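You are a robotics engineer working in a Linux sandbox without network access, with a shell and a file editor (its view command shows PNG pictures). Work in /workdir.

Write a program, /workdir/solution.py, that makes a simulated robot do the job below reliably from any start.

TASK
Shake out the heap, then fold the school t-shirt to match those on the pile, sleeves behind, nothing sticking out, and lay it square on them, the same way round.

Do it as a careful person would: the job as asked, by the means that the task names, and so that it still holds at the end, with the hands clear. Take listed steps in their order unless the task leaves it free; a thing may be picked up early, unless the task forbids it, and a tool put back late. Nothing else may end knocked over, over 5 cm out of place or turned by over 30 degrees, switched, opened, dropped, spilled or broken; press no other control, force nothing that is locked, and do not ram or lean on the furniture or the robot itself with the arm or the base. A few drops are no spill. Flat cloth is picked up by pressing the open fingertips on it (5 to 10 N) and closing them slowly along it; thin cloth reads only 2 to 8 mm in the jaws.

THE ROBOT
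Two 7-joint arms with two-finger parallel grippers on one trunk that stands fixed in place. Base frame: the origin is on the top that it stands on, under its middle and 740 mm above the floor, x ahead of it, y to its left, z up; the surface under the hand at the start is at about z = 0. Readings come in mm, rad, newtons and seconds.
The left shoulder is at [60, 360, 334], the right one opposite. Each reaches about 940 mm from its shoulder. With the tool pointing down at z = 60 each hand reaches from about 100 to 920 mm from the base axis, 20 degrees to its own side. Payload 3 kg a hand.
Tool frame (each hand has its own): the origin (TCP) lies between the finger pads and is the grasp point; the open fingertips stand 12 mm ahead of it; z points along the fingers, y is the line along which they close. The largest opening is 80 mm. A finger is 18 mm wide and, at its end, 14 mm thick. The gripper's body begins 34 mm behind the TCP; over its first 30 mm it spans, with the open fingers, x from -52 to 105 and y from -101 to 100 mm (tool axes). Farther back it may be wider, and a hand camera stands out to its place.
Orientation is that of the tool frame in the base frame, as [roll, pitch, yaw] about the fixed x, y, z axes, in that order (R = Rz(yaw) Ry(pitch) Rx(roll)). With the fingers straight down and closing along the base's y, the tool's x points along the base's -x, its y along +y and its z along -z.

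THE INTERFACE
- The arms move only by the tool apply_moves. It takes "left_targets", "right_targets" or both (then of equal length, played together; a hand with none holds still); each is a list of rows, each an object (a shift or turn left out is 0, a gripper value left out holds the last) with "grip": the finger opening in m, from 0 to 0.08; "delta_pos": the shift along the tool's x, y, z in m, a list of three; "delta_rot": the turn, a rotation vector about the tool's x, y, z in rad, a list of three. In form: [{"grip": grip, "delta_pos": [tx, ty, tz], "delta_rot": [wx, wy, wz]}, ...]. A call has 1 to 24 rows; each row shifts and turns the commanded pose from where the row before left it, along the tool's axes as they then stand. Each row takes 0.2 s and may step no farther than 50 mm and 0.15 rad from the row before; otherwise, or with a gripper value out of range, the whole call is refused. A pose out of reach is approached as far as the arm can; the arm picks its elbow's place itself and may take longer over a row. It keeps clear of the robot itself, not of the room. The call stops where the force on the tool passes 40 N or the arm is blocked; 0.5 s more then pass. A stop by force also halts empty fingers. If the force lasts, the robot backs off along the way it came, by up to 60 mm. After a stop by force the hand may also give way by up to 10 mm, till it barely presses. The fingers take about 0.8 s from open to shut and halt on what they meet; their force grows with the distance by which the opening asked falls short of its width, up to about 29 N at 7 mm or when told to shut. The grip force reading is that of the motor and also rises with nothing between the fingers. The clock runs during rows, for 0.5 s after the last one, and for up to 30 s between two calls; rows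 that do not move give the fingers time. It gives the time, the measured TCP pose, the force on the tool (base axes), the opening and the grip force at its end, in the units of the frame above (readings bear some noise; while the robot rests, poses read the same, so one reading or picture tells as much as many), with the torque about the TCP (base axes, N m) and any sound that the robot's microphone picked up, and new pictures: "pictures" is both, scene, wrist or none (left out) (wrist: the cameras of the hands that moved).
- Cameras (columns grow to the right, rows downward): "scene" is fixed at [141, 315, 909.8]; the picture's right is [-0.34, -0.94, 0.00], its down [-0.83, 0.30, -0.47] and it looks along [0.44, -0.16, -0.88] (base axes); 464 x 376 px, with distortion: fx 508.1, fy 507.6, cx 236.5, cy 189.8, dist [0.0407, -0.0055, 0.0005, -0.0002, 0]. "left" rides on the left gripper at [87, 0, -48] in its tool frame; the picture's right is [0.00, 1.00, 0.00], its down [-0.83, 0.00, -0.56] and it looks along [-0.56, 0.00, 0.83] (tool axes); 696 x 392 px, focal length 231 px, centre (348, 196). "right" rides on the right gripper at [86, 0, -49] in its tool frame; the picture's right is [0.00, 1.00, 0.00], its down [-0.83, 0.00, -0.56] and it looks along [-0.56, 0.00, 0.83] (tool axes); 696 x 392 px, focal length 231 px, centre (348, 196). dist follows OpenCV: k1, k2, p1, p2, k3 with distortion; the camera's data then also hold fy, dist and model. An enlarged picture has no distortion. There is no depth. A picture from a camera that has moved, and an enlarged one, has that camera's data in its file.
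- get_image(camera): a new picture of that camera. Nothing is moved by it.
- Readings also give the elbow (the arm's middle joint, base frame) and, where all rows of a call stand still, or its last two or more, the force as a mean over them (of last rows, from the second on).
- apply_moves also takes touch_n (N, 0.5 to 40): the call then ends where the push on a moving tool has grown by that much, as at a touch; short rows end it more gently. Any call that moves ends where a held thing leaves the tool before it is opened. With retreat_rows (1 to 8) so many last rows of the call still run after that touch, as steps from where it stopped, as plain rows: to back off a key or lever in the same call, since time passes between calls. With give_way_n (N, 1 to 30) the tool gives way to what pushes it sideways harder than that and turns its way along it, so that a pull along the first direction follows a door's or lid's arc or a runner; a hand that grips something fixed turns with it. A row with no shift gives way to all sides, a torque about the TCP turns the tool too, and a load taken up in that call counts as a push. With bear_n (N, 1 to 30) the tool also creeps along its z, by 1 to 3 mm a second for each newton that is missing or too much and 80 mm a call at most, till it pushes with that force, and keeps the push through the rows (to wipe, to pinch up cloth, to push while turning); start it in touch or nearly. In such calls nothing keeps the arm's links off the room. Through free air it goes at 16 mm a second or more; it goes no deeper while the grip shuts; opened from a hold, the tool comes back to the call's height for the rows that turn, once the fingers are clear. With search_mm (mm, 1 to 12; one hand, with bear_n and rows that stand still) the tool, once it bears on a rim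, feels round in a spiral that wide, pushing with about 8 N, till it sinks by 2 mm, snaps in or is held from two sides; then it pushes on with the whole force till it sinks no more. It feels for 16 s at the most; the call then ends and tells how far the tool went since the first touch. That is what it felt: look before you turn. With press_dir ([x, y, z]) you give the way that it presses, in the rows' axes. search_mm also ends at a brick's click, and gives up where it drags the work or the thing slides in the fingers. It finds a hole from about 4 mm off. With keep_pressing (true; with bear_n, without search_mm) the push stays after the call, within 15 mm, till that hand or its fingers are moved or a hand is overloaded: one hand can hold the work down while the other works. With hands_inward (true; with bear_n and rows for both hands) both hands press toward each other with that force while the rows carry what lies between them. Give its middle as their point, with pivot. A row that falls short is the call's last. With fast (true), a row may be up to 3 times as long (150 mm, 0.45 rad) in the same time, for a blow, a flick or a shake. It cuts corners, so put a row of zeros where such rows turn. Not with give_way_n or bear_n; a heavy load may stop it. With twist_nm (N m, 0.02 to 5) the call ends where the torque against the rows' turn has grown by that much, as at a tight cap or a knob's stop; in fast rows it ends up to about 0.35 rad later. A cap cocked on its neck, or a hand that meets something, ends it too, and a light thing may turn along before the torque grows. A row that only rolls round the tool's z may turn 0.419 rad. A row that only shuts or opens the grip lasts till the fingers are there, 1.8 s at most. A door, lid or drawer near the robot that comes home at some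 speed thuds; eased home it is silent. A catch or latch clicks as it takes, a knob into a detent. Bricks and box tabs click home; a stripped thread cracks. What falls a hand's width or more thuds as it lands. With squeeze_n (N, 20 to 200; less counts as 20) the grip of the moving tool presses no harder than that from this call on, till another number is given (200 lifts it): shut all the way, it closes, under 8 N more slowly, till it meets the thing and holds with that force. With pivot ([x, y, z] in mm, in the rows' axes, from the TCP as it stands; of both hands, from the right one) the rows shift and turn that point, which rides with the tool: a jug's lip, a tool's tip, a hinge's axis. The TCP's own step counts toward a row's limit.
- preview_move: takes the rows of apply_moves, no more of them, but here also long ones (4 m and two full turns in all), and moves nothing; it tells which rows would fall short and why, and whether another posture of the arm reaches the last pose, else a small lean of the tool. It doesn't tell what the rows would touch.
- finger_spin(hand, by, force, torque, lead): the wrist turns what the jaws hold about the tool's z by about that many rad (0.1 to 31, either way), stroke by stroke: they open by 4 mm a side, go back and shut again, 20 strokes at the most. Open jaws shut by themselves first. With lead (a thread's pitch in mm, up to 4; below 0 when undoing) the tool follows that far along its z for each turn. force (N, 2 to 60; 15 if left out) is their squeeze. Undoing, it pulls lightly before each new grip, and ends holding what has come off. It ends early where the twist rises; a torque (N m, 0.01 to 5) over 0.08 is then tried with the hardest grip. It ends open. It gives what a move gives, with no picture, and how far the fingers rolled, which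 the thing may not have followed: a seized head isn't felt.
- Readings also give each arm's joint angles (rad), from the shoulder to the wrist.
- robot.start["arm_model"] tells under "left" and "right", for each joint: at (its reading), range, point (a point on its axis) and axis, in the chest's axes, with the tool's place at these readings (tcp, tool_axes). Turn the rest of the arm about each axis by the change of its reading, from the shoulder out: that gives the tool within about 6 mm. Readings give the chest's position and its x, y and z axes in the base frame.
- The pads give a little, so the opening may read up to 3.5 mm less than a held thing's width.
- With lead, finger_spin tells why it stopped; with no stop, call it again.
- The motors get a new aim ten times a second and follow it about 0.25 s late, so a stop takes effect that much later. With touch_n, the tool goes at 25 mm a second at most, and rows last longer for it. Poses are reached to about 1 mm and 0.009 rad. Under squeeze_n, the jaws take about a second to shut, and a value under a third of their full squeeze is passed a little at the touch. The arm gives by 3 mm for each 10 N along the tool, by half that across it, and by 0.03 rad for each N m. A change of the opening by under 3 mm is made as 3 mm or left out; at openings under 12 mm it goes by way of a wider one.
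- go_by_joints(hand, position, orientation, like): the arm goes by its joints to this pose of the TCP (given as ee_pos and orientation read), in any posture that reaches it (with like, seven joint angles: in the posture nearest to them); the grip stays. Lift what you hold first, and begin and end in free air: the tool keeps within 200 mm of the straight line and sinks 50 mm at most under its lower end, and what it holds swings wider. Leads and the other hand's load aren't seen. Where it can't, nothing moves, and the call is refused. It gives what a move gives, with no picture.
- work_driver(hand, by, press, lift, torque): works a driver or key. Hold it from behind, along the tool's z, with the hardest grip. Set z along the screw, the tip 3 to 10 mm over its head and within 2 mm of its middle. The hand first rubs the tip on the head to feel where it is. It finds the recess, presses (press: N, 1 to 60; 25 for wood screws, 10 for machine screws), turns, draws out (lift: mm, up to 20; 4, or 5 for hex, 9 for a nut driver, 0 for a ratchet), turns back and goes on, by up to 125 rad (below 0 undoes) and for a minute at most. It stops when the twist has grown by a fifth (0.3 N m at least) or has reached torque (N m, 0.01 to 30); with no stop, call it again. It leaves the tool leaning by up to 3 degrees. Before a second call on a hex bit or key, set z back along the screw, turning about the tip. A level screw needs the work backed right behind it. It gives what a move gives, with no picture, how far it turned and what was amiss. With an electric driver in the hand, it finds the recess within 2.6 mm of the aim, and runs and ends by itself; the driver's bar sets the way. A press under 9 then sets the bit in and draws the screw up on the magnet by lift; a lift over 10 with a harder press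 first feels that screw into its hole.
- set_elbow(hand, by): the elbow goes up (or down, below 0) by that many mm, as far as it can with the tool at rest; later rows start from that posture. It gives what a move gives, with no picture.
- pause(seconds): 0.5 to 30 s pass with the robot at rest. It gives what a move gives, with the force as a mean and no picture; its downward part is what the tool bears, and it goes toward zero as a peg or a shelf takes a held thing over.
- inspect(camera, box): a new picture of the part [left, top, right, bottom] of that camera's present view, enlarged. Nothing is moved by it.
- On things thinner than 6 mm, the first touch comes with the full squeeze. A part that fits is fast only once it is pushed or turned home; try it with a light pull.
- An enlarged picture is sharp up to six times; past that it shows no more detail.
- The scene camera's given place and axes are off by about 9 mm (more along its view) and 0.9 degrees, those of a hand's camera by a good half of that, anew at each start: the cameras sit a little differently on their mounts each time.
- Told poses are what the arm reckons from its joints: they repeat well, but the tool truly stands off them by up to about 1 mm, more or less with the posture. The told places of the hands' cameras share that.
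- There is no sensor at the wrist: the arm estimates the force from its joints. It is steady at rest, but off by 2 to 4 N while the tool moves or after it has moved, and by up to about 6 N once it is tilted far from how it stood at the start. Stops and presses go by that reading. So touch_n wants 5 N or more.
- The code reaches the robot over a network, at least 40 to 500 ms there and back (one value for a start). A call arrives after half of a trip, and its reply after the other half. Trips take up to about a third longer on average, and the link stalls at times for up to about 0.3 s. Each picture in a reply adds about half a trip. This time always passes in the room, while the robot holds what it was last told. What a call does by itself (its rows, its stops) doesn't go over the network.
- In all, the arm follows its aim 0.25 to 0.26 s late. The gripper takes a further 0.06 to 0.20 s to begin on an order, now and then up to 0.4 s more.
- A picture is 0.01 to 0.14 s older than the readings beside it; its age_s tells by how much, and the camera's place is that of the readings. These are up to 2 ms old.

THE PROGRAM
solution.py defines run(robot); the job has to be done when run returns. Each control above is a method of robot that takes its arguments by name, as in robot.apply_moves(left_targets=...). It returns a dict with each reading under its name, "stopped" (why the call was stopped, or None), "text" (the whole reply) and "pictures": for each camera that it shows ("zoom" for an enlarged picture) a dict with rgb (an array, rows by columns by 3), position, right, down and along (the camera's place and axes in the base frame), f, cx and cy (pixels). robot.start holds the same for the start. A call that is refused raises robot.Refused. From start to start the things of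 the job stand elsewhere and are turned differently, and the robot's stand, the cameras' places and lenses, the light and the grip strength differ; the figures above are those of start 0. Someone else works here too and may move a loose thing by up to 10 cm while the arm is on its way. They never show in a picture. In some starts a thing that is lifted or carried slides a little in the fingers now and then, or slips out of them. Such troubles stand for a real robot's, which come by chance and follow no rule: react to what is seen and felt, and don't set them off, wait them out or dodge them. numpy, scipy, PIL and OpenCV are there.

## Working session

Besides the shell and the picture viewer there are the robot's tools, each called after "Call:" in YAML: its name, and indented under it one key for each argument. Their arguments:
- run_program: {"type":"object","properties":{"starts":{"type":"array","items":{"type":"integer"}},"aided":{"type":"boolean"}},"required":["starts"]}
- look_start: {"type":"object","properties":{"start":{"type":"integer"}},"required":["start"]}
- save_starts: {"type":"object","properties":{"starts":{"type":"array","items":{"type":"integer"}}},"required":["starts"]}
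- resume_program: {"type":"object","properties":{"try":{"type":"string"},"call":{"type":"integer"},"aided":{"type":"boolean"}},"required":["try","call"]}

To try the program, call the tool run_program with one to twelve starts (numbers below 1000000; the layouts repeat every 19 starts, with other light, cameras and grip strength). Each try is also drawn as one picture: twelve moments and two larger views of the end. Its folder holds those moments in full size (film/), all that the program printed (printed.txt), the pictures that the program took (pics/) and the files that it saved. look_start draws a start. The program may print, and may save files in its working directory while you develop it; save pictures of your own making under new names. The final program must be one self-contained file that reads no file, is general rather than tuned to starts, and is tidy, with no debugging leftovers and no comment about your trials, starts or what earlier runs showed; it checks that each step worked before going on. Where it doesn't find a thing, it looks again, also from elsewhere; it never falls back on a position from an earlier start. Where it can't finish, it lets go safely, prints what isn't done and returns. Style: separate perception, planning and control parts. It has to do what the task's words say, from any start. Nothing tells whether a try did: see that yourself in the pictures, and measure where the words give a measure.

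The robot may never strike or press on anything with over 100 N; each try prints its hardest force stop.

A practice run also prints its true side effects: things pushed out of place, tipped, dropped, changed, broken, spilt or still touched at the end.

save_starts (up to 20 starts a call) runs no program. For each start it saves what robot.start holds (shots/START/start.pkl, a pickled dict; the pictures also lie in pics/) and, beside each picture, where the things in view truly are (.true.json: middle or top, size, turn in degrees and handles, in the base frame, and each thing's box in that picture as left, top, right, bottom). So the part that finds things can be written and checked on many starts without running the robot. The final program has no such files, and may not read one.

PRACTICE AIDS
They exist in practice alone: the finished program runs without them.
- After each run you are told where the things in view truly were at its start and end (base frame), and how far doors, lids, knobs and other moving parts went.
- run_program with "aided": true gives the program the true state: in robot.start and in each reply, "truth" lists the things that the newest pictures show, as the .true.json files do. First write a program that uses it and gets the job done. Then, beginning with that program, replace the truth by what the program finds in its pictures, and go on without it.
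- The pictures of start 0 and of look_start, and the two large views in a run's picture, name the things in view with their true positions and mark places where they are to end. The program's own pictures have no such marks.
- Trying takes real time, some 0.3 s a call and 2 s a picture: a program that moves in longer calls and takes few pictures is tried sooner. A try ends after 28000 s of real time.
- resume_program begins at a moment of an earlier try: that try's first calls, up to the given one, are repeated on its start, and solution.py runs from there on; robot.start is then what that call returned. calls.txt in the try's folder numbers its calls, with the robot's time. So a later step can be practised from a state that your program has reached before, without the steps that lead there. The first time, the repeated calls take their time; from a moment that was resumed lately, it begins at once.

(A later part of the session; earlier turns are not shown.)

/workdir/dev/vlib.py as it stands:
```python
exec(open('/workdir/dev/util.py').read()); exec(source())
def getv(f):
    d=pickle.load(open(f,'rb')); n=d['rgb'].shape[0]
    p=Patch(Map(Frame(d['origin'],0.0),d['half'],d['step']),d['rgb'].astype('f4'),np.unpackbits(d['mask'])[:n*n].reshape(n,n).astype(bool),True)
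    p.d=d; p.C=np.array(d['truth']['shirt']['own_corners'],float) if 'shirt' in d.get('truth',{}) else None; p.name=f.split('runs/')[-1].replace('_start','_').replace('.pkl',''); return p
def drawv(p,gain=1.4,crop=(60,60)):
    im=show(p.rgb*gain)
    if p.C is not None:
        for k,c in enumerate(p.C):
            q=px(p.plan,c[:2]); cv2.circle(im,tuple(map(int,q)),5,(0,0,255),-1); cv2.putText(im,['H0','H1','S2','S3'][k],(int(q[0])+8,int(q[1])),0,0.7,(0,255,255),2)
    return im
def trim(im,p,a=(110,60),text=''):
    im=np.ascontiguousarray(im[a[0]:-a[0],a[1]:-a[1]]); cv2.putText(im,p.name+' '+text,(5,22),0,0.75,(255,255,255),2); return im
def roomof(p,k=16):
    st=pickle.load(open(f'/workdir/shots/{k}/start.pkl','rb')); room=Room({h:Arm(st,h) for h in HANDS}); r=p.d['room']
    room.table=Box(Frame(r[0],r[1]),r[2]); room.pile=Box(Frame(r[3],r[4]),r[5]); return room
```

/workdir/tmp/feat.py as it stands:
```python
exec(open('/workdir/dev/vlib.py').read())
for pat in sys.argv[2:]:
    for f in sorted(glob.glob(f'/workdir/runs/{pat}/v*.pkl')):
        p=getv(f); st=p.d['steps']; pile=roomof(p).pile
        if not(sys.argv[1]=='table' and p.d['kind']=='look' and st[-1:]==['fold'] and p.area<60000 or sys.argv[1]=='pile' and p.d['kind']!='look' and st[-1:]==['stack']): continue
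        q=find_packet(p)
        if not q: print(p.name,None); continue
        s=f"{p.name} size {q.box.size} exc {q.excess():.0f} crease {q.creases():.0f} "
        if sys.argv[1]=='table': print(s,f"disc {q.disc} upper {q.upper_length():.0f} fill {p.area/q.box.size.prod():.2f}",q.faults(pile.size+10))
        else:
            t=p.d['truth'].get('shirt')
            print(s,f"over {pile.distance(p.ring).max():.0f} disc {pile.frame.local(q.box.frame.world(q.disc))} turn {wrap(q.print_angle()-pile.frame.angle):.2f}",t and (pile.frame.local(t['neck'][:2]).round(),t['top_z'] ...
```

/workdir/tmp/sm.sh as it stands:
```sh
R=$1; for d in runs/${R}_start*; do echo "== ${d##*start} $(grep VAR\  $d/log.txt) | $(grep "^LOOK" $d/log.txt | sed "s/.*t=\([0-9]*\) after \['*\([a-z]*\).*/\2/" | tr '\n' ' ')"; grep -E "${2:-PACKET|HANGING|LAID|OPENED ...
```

```bash
cd /workdir; bash tmp/sm.sh 058 'LAID|ONPILE|PRINT|Error|out of reach|stopped'; python tmp/feat.py table '058_*';python tmp/feat.py pile '058_*'
```

```text
== 108  |   shake ends shoulders fold fold fold fold 
#39 apply ['touch_n'] t=102/329 l:[292 265 443] F[-1 -4 -2] w2.3 q r:[ 288 -265  442] F[-1  3  0] w3.5 q stopped in row 4 (left hand): the force on the tool changed by as
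IndexError: list index out of range
== 109  |   shake ends hem hem shoulders fold fold fold shake shake shake 
#41 apply ['touch_n'] t=89/258 l:[291 247 444] F[-1 -5 -2] w3.1 q r:[ 288 -249  443] F[-1  3 -1] w3.5 q stopped in row 3 (left hand): the force on the tool changed by as 
PRINT Beginning anew: too long or too short
#176 apply ['touch_n'] t=414/1263 l:[292 241 444] F[ 0 -4  1] w2.4 q r:[ 288 -241  442] F[-1  2 -1] w3.5 q stopped in row 3 (right hand): the force on the tool changed by
PRINT Not done: the shirt is not folded and on the pile
== 110  |   shake ends shoulders fold fold fold fold 
#45 apply ['touch_n'] t=90/284 l:[288 279 443] F[ 1 -3  2] w2.2 q r:[ 288 -279  442] F[0 3 0] w3.1 q stopped in row 4 (right hand): the force on the tool changed by as mu
IndexError: list index out of range
== 111  |   shake ends shoulders fold fold fold shake ends sleeves shake ends hem 
#40 apply ['touch_n'] t=83/250 l:[291 279 444] F[ 0 -3  0] w4.1 q r:[ 288 -280  442] F[0 4 0] w3.4 q stopped in row 4 (right hand): the force on the tool changed by as mu
PRINT Beginning anew: too long or too short
#114 apply ['touch_n'] t=260/927 l:[291 264 443] F[ 0 -4  0] w2.9 q r:[ 288 -265  443] F[ 1  4 -1] w3.5 q stopped in row 4 (right hand): the force on the tool changed by 
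#126 apply ['touch_n'] t=288/1006 l:[486 251 382] F[ 0 -4  0] w3.8 q r:[ 489 -250  382] F[ 1  4 -2] w3.1 q stopped in row 3 (left hand): the force on the tool changed by 
#151 apply ['touch_n'] t=350/1158 l:[291 249 443] F[ 0 -4  0] w3.5 q r:[ 288 -247  442] F[ 0  4 -1] w2.9 q stopped in row 3 (left hand): the force on the tool changed by 
PRINT Not done: the shirt is not folded and on the pile
== 112  |   shake ends shoulders hem shoulders fold fold fold shake ends 
#45 apply ['touch_n'] t=102/293 l:[288 272 442] F[ 1 -2  0] w2.5 q r:[ 290 -276  443] F[-2  2 -1] w3.2 q stopped in row 3 (right hand): the force on the tool changed by a
PRINT Beginning anew: too long or too short
PRINT Looking again: no cloth between the fingers
PRINT Not done: the shirt is not folded and on the pile
== 113  |   shake ends hem hem shoulders fold fold fold fold 
#39 apply ['touch_n'] t=84/265 l:[290 249 444] F[ 2 -2  0] w3.6 q r:[ 289 -254  442] F[0 4 1] w2.8 q stopped in row 3 (left hand): the force on the tool changed by as muc
IndexError: list index out of range
== 114  |   shake ends hem hem shoulders fold fold fold fold 
#40 apply ['touch_n'] t=99/307 l:[290 254 444] F[ 0 -4  0] w3.6 q r:[ 290 -254  442] F[-2  3  3] w3.0 q stopped in row 3 (left hand): the force on the tool changed by as 
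IndexError: list index out of range
== 116  |   shake ends sleeves sleeves hem shoulders hem shoulders fold fold 
#45 apply ['touch_n'] t=122/421 l:[332 309 443] F[ 2 -3 -1] w2.6 q r:[ 250 -214  442] F[ 1  5 -1] w3.6 q stopped in row 4 (left hand): the force on the tool changed by as
#58 apply ['touch_n'] t=158/600 l:[518 224 383] F[ 2 -2  0] w4.3 q r:[ 516 -134  382] F[0 3 1] w5.0 q stopped in row 2 (right hand): the force on the tool changed by as m
#70 apply ['bear_n'] t=194/709 l:[293 208  16] F[3 2 1] w3.3 q r:[ 270 -116   15] F[0 0 3] w2.6 q stopped in row 11 (right hand): the force on the tool passed its limit a
#72 apply ['touch_n'] t=201/742 l:[487 243 384] F[ 2 -4 -1] w3.3 q r:[ 485 -152  384] F[ 1  4 -1] w2.6 q stopped in row 3 (left hand): the force on the tool changed by as
#88 apply  t=241/868 l:[600 219  54] F[2 3 1] w30.4 q[-2.  -0.8  2.3  2.1  0.9  0.7 -0.3] r:[599 -69  51] F[ 1  0 -2] w30.0 q stopped in row 3 (right hand): the force on 
#90 apply  t=244/871 l:[600 219  69] F[ 1  2 -3] w36.3 q[-2.  -0.7  2.3  2.1  0.9  0.7 -0.3] r:[594 -70  55] F[ 5 -1 -6] w36.0 q stopped in row 2 (right hand): the force 
PRINT Looking again: stopped in row 2 (right hand): the force on the tool passed its limit at 55 N (the readings are from after the stop); the commanded pose is now the m
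#117 apply  t=312/1014 l:[600 228  54] F[ 1 -1 -1] w29.7 q r:[599 -77  52] F[ 2  1 -2] w30.4 q stopped in row 3 (right hand): the force on the tool passed its limit at 40
#119 apply  t=316/1016 l:[600 228  70] F[2 1 0] w35.6 q r:[593 -79  55] F[2 1 0] w36.3 q stopped in row 2 (right hand): the force on the tool passed its limit at 48 N (th
PRINT Looking again: stopped in row 2 (right hand): the force on the tool passed its limit at 48 N (the readings are from after the stop); the commanded pose is now the m
#165 apply  t=428/1265 l:[441 155 111] F[ 2  0 -1] w2.6 q r:[448   7 113] F[ 0  0 -1] w4.3 q stopped in row 14 (left hand): the arm was blocked (arm near the other arm); 
PRINT Looking again: stopped in row 14 (left hand): the arm was blocked (arm near the other arm); the commanded pose is now the measured one
== 117  |   shake ends sleeves hem shoulders fold fold fold shake shake ends sleeves 
#39 apply ['touch_n'] t=85/277 l:[290 309 443] F[ 1 -6  1] w2.8 q r:[ 291 -248  443] F[ 0  4 -1] w3.4 q stopped in row 4 (right hand): the force on the tool changed by as
#54 apply ['touch_n'] t=117/417 l:[488 267 383] F[ 0 -3  2] w3.1 q r:[ 485 -236  382] F[ 0  3 -1] w2.8 q stopped in row 3 (right hand): the force on the tool changed by a
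#111 apply  t=253/900 l:[457 140  73] F[ 1 -1  1] w1.9 q r:[467  -8  75] F[ 0  0 -1] w3.7 q stopped in row 13 (left hand): the arm was blocked (arm near the other arm); t
PRINT Looking again: stopped in row 13 (left hand): the arm was blocked (arm near the other arm); the commanded pose is now the measured one
PRINT Beginning anew: too long or too short
#152 apply ['touch_n'] t=344/1153 l:[287 309 442] F[-1 -6  1] w2.8 q r:[ 292 -246  444] F[-1  5 -1] w4.3 q stopped in row 4 (right hand): the force on the tool changed by
#169 apply ['touch_n'] t=380/1252 l:[487 268 384] F[ 0 -4  1] w2.5 q r:[ 488 -238  381] F[-1  2  0] w3.1 q stopped in row 3 (left hand): the force on the tool changed by 
#179 apply ['bear_n'] t=401/1304 l:[563 174  16] F[ 0 -1  2] w2.8 q r:[ 558 -108   17] F[-1  0  2] w3.4 q stopped in row 10 (left hand): the arm was blocked (forearm on t
PRINT Not done: the shirt is not folded and on the pile
== 118  |   shake ends shoulders fold fold fold shake sleeves shake ends 
#39 apply ['touch_n'] t=90/298 l:[307 314 443] F[ 1 -2  0] w2.9 q r:[ 305 -225  444] F[-1  2  1] w3.6 q stopped in row 4 (left hand): the force on the tool changed by as 
PRINT Beginning anew: too long or too short
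#107 apply ['touch_n'] t=265/916 l:[501 285 382] F[ 0 -1 -1] w2.9 q r:[ 500 -223  382] F[-2  2  1] w2.4 q stopped in row 3 (left hand): the force on the tool changed by a
#138 apply ['touch_n'] t=352/1090 l:[331 315 442] F[ 0 -1  0] w2.9 q r:[ 252 -222  444] F[-1  3  0] w3.4 q stopped in row 4 (left hand): the force on the tool changed by 
PRINT Not done: the shirt is not folded and on the pile
== 120  |   shake ends shoulders shoulders fold fold fold fold 
#39 apply ['touch_n'] t=81/241 l:[289 267 442] F[ 0 -2  0] w3.4 q r:[ 288 -269  443] F[1 3 0] w3.0 q stopped in row 4 (right hand): the force on the tool changed by as mu
IndexError: list index out of range
== 122  |   shake ends hem hem sleeves hem shoulders fold fold fold shake shake 
#40 apply ['touch_n'] t=81/283 l:[290 254 443] F[ 0 -2 -2] w4.1 q r:[ 288 -255  442] F[0 1 0] w3.4 q stopped in row 3 (right hand): the force on the tool changed by as mu
#75 apply ['touch_n'] t=171/661 l:[488 183 383] F[-1 -1 -2] w4.1 q r:[ 488 -187  382] F[0 1 0] w4.1 q stopped in row 2 (right hand): the force on the tool changed by as m
PRINT Beginning anew: too long or too short
#180 apply ['touch_n'] t=420/1243 l:[289 262 442] F[-1 -2 -2] w2.7 q r:[ 289 -264  443] F[1 2 0] w3.1 q stopped in row 4 (right hand): the force on the tool changed by as
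PRINT Not done: the shirt is not folded and on the pile
058_108/v07 size [206.6 187. ] exc 6 crease 206  disc [-17.5 -13.3] upper 202 fill 0.97 []
058_109/v09 size [202.  174.5] exc 3 crease 173  disc [-22.5  -0.6] upper 195 fill 0.98 ['too long or too short']
058_110/v07 size [206.6 195.5] exc 1 crease 117  disc [-15.   -6.7] upper 204 fill 0.96 []
058_111/v07 size [209.1 176.6] exc 7 crease 99  disc [-23.7  -9. ] upper 197 fill 0.97 ['too long or too short']
058_112/v09 size [211.6 188.7] exc 9 crease 106  disc [-25.8   9.5] upper 196 fill 0.94 ['too long or too short']
058_113/v09 size [209.3 178.6] exc 2 crease 248  disc [-18.    5.5] upper 203 fill 0.97 []
058_114/v09 size [214.3 181. ] exc 3 crease 13  disc [-18.3   2.2] upper 205 fill 0.97 []
058_117/v09 size [207.7 186.4] exc 6 crease 846  disc [-25.1 -12.1] upper 195 fill 0.99 ['too long or too short']
058_118/v07 size [211.1 199.4] exc 7 crease 288  disc [-23.3  -3.4] upper 198 fill 0.98 ['too long or too short']
058_120/v08 size [208.  194.2] exc 7 crease 127  disc [-10.   -1.1] upper 210 fill 0.97 []
058_122/v11 size [209.7 195.8] exc 4 crease 292  disc [-20.   -1.4] upper 201 fill 0.97 ['too long or too short']
```

```bash
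cd /workdir; tail -30 runs/058_start108/log.txt; cat dev/trace.py; cat dev/hooks.py; cat exp/e47.py; wc -l src/*
```

```text
    ~~~~^^^^^
  File "solution.py", line 1762, in run
    faults = job.work()
  File "solution.py", line 1749, in work
    self.step()
    ~~~~~~~~~^^
  File "solution.py", line 1875, in f
    return old(self)
  File "solution.py", line 1738, in step
    self.fold(patch)
    ~~~~~~~~~^^^^^^^
  File "solution.py", line 1665, in fold
    return self.stack(packet, self.folding.length)
           ~~~~~~~~~~^^^^^^^^^^^^^^^^^^^^^^^^^^^^^
  File "solution.py", line 1694, in stack
    self.hands.carry(self.hands.first_in_reach(ways, 32) or ways[0], 32)
                     ~~~~~~~~~~~~~~~~~~~~~~~~~^^^^^^^^^^
  File "solution.py", line 1281, in first_in_reach
    return first_plan(way for way in ways if self.could_follow(part(way, 0, last), step))
  File "solution.py", line 877, in first_plan
    return next(filter(None, plans), None)
  File "solution.py", line 1281, in <genexpr>
    return first_plan(way for way in ways if self.could_follow(part(way, 0, last), step))
                                             ~~~~~~~~~~~~~~~~~^^^^^^^^^^^^^^^^^^^^^^^^^^
  File "solution.py", line 1855, in cf
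    def cf(self,paths,step): r=old_cf(self,paths,step); log('   PREVIEW',r,{h:np.round(k[1],2).tolist() for h,k in paths.items()}); return r
                                                                                       ~^^^
IndexError: list index out of range

END
_run=run
def run(robot):
    spy=Spy(robot) if 'arm_model' in robot.start else resumed(robot); count=[0]; depth=[0]
    global print
    def print(*a): builtins.print(*a); log('PRINT',*a)
    def wrap_look(name):
        old=getattr(Job,name)
        def f(self,*a):
            p=old(self,*a); k=count[0]; count[0]+=1
            keep(f'v{k:02d}',p,spy,steps=list(self.steps),kind=name,mounts=self.hands.mounts,room=(self.room.table.frame.origin,self.room.table.frame.angle,self.room.table.size,self.room.pile.frame.origin,self.room.pile.frame.angle,self.room.pile.size))
            name=='look_at_pile' and 'shirt' in spy.truth and self.on_pile and local_truth(spy,self.room.pile.frame,'ONPILE')
            log(f'LOOK v{k:02d} {name}{a} call {spy.n} t={self.hands.reading["time"]:.0f} after {self.steps[-1:]} area {p.area:.0f}'); shirt(spy)
            try:
                s=find_shirt(p); q=find_packet(p)
                if s: log(f'   SHIRT hem {s.hem.origin} {s.hem.angle:.2f} w {s.width:.0f} L {s.length:.0f} face {s.face()} flat {s.is_flat(0)} corners {[round(norm(s.corner(q)-[0,q*s.width/2])) for q in SIDES]} neck {s.neck():.0f} sleeves {s.sleeve(1)} {s.sleeve(-1)}')
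                if q: log(f'   PACKET {q.box.frame.origin} {np.degrees(q.box.frame.angle):.1f} {q.box.size} excess {q.excess():.0f} crease {q.creases():.0f} disc {q.disc} fill {p.area/q.box.size.prod():.2f}',self.size is not None and q.faults(self.size))
            except Exception: log(traceback.format_exc())
            return p
        setattr(Job,name,f)
    wrap_look('look'); wrap_look('look_at_pile')
    def wrap_fn(name,show):
        old=globals()[name]
        def f(*a,**k):
            t=time.time(); depth[0]+=1
            try: r=old(*a,**k)
            finally: depth[0]-=1
            if not depth[0]: log(f'   {name} {time.time()-t:.1f}s',r and show(r))
            return r
        globals()[name]=f
    wrap_fn('folding_place',lambda q:(q.origin,round(q.angle,2))); wrap_fn('plan_lay_on_pile',len); wrap_fn('plan_half_fold',lambda r:(round(r[0]),{h:k[[2,-3],:2].round().tolist() for h,k in r[1].items()},'drag',r[2],'fold',round(r[3]))); wrap_fn('find_neck',lambda q:(q.origin,round(q.angle,2))); wrap_fn('plan_lift',lambda r:(round(r[0]),{h:k[2] for h,k in r[1].items()},r[2]))
    wrap_fn('plan_side_fold',lambda r:(round(r[0]),{h:k[2] for h,k in r[1].items()})); wrap_fn('plan_spread',lambda r:(r[2].origin,round(r[2].angle,2))); wrap_fn('realign',lambda r:(r.hem.origin,round(r.hem.angle,2),round(r.length),r.reach(1,np.arange(20,400,40)),r.reach(-1,np.arange(20,400,40))))
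    for nm in ('lay_flat','spread'):
        def mk(old,nm):
            def f(self,a,fr,*m): log('   STEP',self.steps[-1],fr.origin,round(fr.angle,2),{h:np.round(self.room.arms[h].eased(k[2]),2) for h,k in a.items()}); return old(self,a,fr,*m)
            return f
        setattr(Job,nm,mk(getattr(Job,nm),nm))
    old_cf=Hands.could_follow
    def cf(self,paths,step): r=old_cf(self,paths,step); log('   PREVIEW',r,{h:np.round(k[1],2).tolist() for h,k in paths.items()}); return r
    Hands.could_follow=cf
    old_put=Job.put_down
    def put(self,ways,*a):
        if self.on_pile:
            for h in HANDS: spy.get_image(camera=h)
            local_truth(spy,self.room.pile.frame,'HANGING')
        return old_put(self,ways,*a)
    Job.put_down=put
    old_line=Job.fold_line
    def fl(self,s,side): r=old_line(self,s,side); log('   LINE',side,r,'edges',s.edge(1),s.edge(-1)); return r
    Job.fold_line=fl
    try: (globals().get('main') or _run)(spy)
    except Exception: log(traceback.format_exc())
    log('END')


# dev hooks
import builtins, pickle, time, traceback, os
np.set_printoptions(precision=1, suppress=True, linewidth=200)
T0=time.time()
def log(*a):
    with open('log.txt','a') as f: builtins.print(*a,file=f)
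class Spy:
    def __init__(s,robot): s.r=robot; s.start=robot.start; s.Refused=robot.Refused; s.n=0; s.truth={}; s.note(robot.start)
    def note(s,r):
        for t in r.get('truth') or []:
            k=t['name']
            if k.startswith('folded'): k+=' top' if t['centre'][2]>30 else ' low'
            s.truth['shirt' if 'own_corners' in t else k]=t
    def __getattr__(s,name):
        def f(**kw):
            r=getattr(s.r,name)(**kw); s.n+=1; s.note(r)
            if name=='preview_move': log('   ',r['text'][:300].replace('\n','|')); return r
            if name not in('get_image','inspect'):
                hs=[h for h in HANDS if h+'_targets' in kw or kw.get('hand')==h]
                log(f"#{s.n} {name[:5]} {[k for k in kw if 'targets' not in k and k not in('position','orientation','like')] or ''} t={r['time']:.0f}/{time.time()-T0:.0f}",*[f"{h[0]}:{np.round(r[h+'_ee_pos']).astype(int)} F{np.round(r[h+'_wrist_force']).astype(int)} w{r[h+'_grip_width']} q{np.round(r[h+'_joint angles'],1) if abs(r[h+'_joint angles'][2])>0.9 or 'approach' in r['text'] else ''}" for h in hs],(r['stopped'] or '')[:150],*[l[:200] for l in r['text'].split('\n') if 'approach' in l])
            return r
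        return f
def keep(name,patch,spy,**more):
    pickle.dump(dict(origin=patch.plan.frame.origin,half=patch.plan.half,step=patch.plan.step,rgb=np.clip(patch.rgb,0,255).astype('u1'),mask=np.packbits(patch.mask),truth=dict(spy.truth),call=spy.n,**more),open(name+'.pkl','wb'))
def resumed(robot,k=16):
    if 'arm_model' not in robot.start:
        st=pickle.load(open(f'/workdir/shots/{k}/start.pkl','rb'))
        for key in ('arm_model','chest axes','chest position'): robot.start[key]=st[key]
    return Spy(robot)
def shirt(spy):
    t=spy.truth.get('shirt')
    if t: log('   shirt',t['own_corners'],'neck',t['neck'],'open',t['lies_open'],'top',t['top_z'],'c',t['centre'],[(k[-3:],v['centre'][:2],v.get('turn')) for k,v in spy.truth.items() if k.startswith('folded')])
def snap(name,picture,centre,half,z,step=1.0):
    rgb,_=Map(Frame(np.array(centre,float),0.0),half,step).draw(picture,z); cv2.imwrite(name+'.png',np.clip(rgb,0,255).astype('u1')[::-1,::-1,::-1])
def variant():
    k=0
    while True:
        try: os.mkdir(f'/workdir/tmp/var{k}'); log('VARIANT',k); return k
        except FileExistsError: k+=1
def job_from(spy,folder,view):
    d=pickle.load(open(f'/workdir/runs/{folder}/{view}.pkl','rb')); r=d['room']; job=Job(spy)
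    job.room.table=Box(Frame(r[0],r[1]),r[2]); job.room.pile=Box(Frame(r[3],r[4]),r[5]); job.size=r[5]+SOFT_EDGE; job.steps=list(d['steps'])
    n=d['rgb'].shape[0]; p=Patch(Map(Frame(d['origin'],0.0),d['half'],d['step']),d['rgb'].astype('f4'),np.unpackbits(d['mask'])[:n*n].reshape(n,n).astype(bool),True)
    job.where=p.centre; job.place=Frame(np.array([570.,0]),0.); spy.truth.update(d['truth']); job.hands.mounts.update(d.get('mounts',{})); return job,p
def local_truth(spy,frame,tag):
    t=spy.truth['shirt']; P=np.array(t['own_corners']+[t['neck'],t['centre']],float)
    log('  ',tag,*[f"{n}{np.round(np.r_[frame.local(q[:2]),q[2]]).astype(int)}" for n,q in zip(('H0','H1','S2','S3','N','C'),P)],'top',t['top_z'])
class Stop(Exception): pass
def limited(hard):
    old=Job.step
    def f(self):
        if self.hands.reading['time']>hard: raise Stop()
        return old(self)
    Job.step=f
def main(spy):
    global TIME_ALLOWED
    TIME_ALLOWED=400; limited(420)
    old=Hands.open
    def op(self,hands,w):
        if JOB[0].on_pile: spy.get_image(camera='right'); local_truth(spy,JOB[0].room.pile.frame,'LAID')
        old(self,hands,w)
    Hands.open=op
    JOB=[]; oi=Job.__init__
    def ini(self,r): oi(self,r); JOB.append(self)
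    Job.__init__=ini
    _run(spy)
   79 src/a_base.py
  222 src/b_see.py
  243 src/c_read.py
  277 src/d_arm.py
  204 src/e_plan.py
  176 src/f_fold.py
  216 src/g_control.py
  351 src/h_job.py
 1768 total
```

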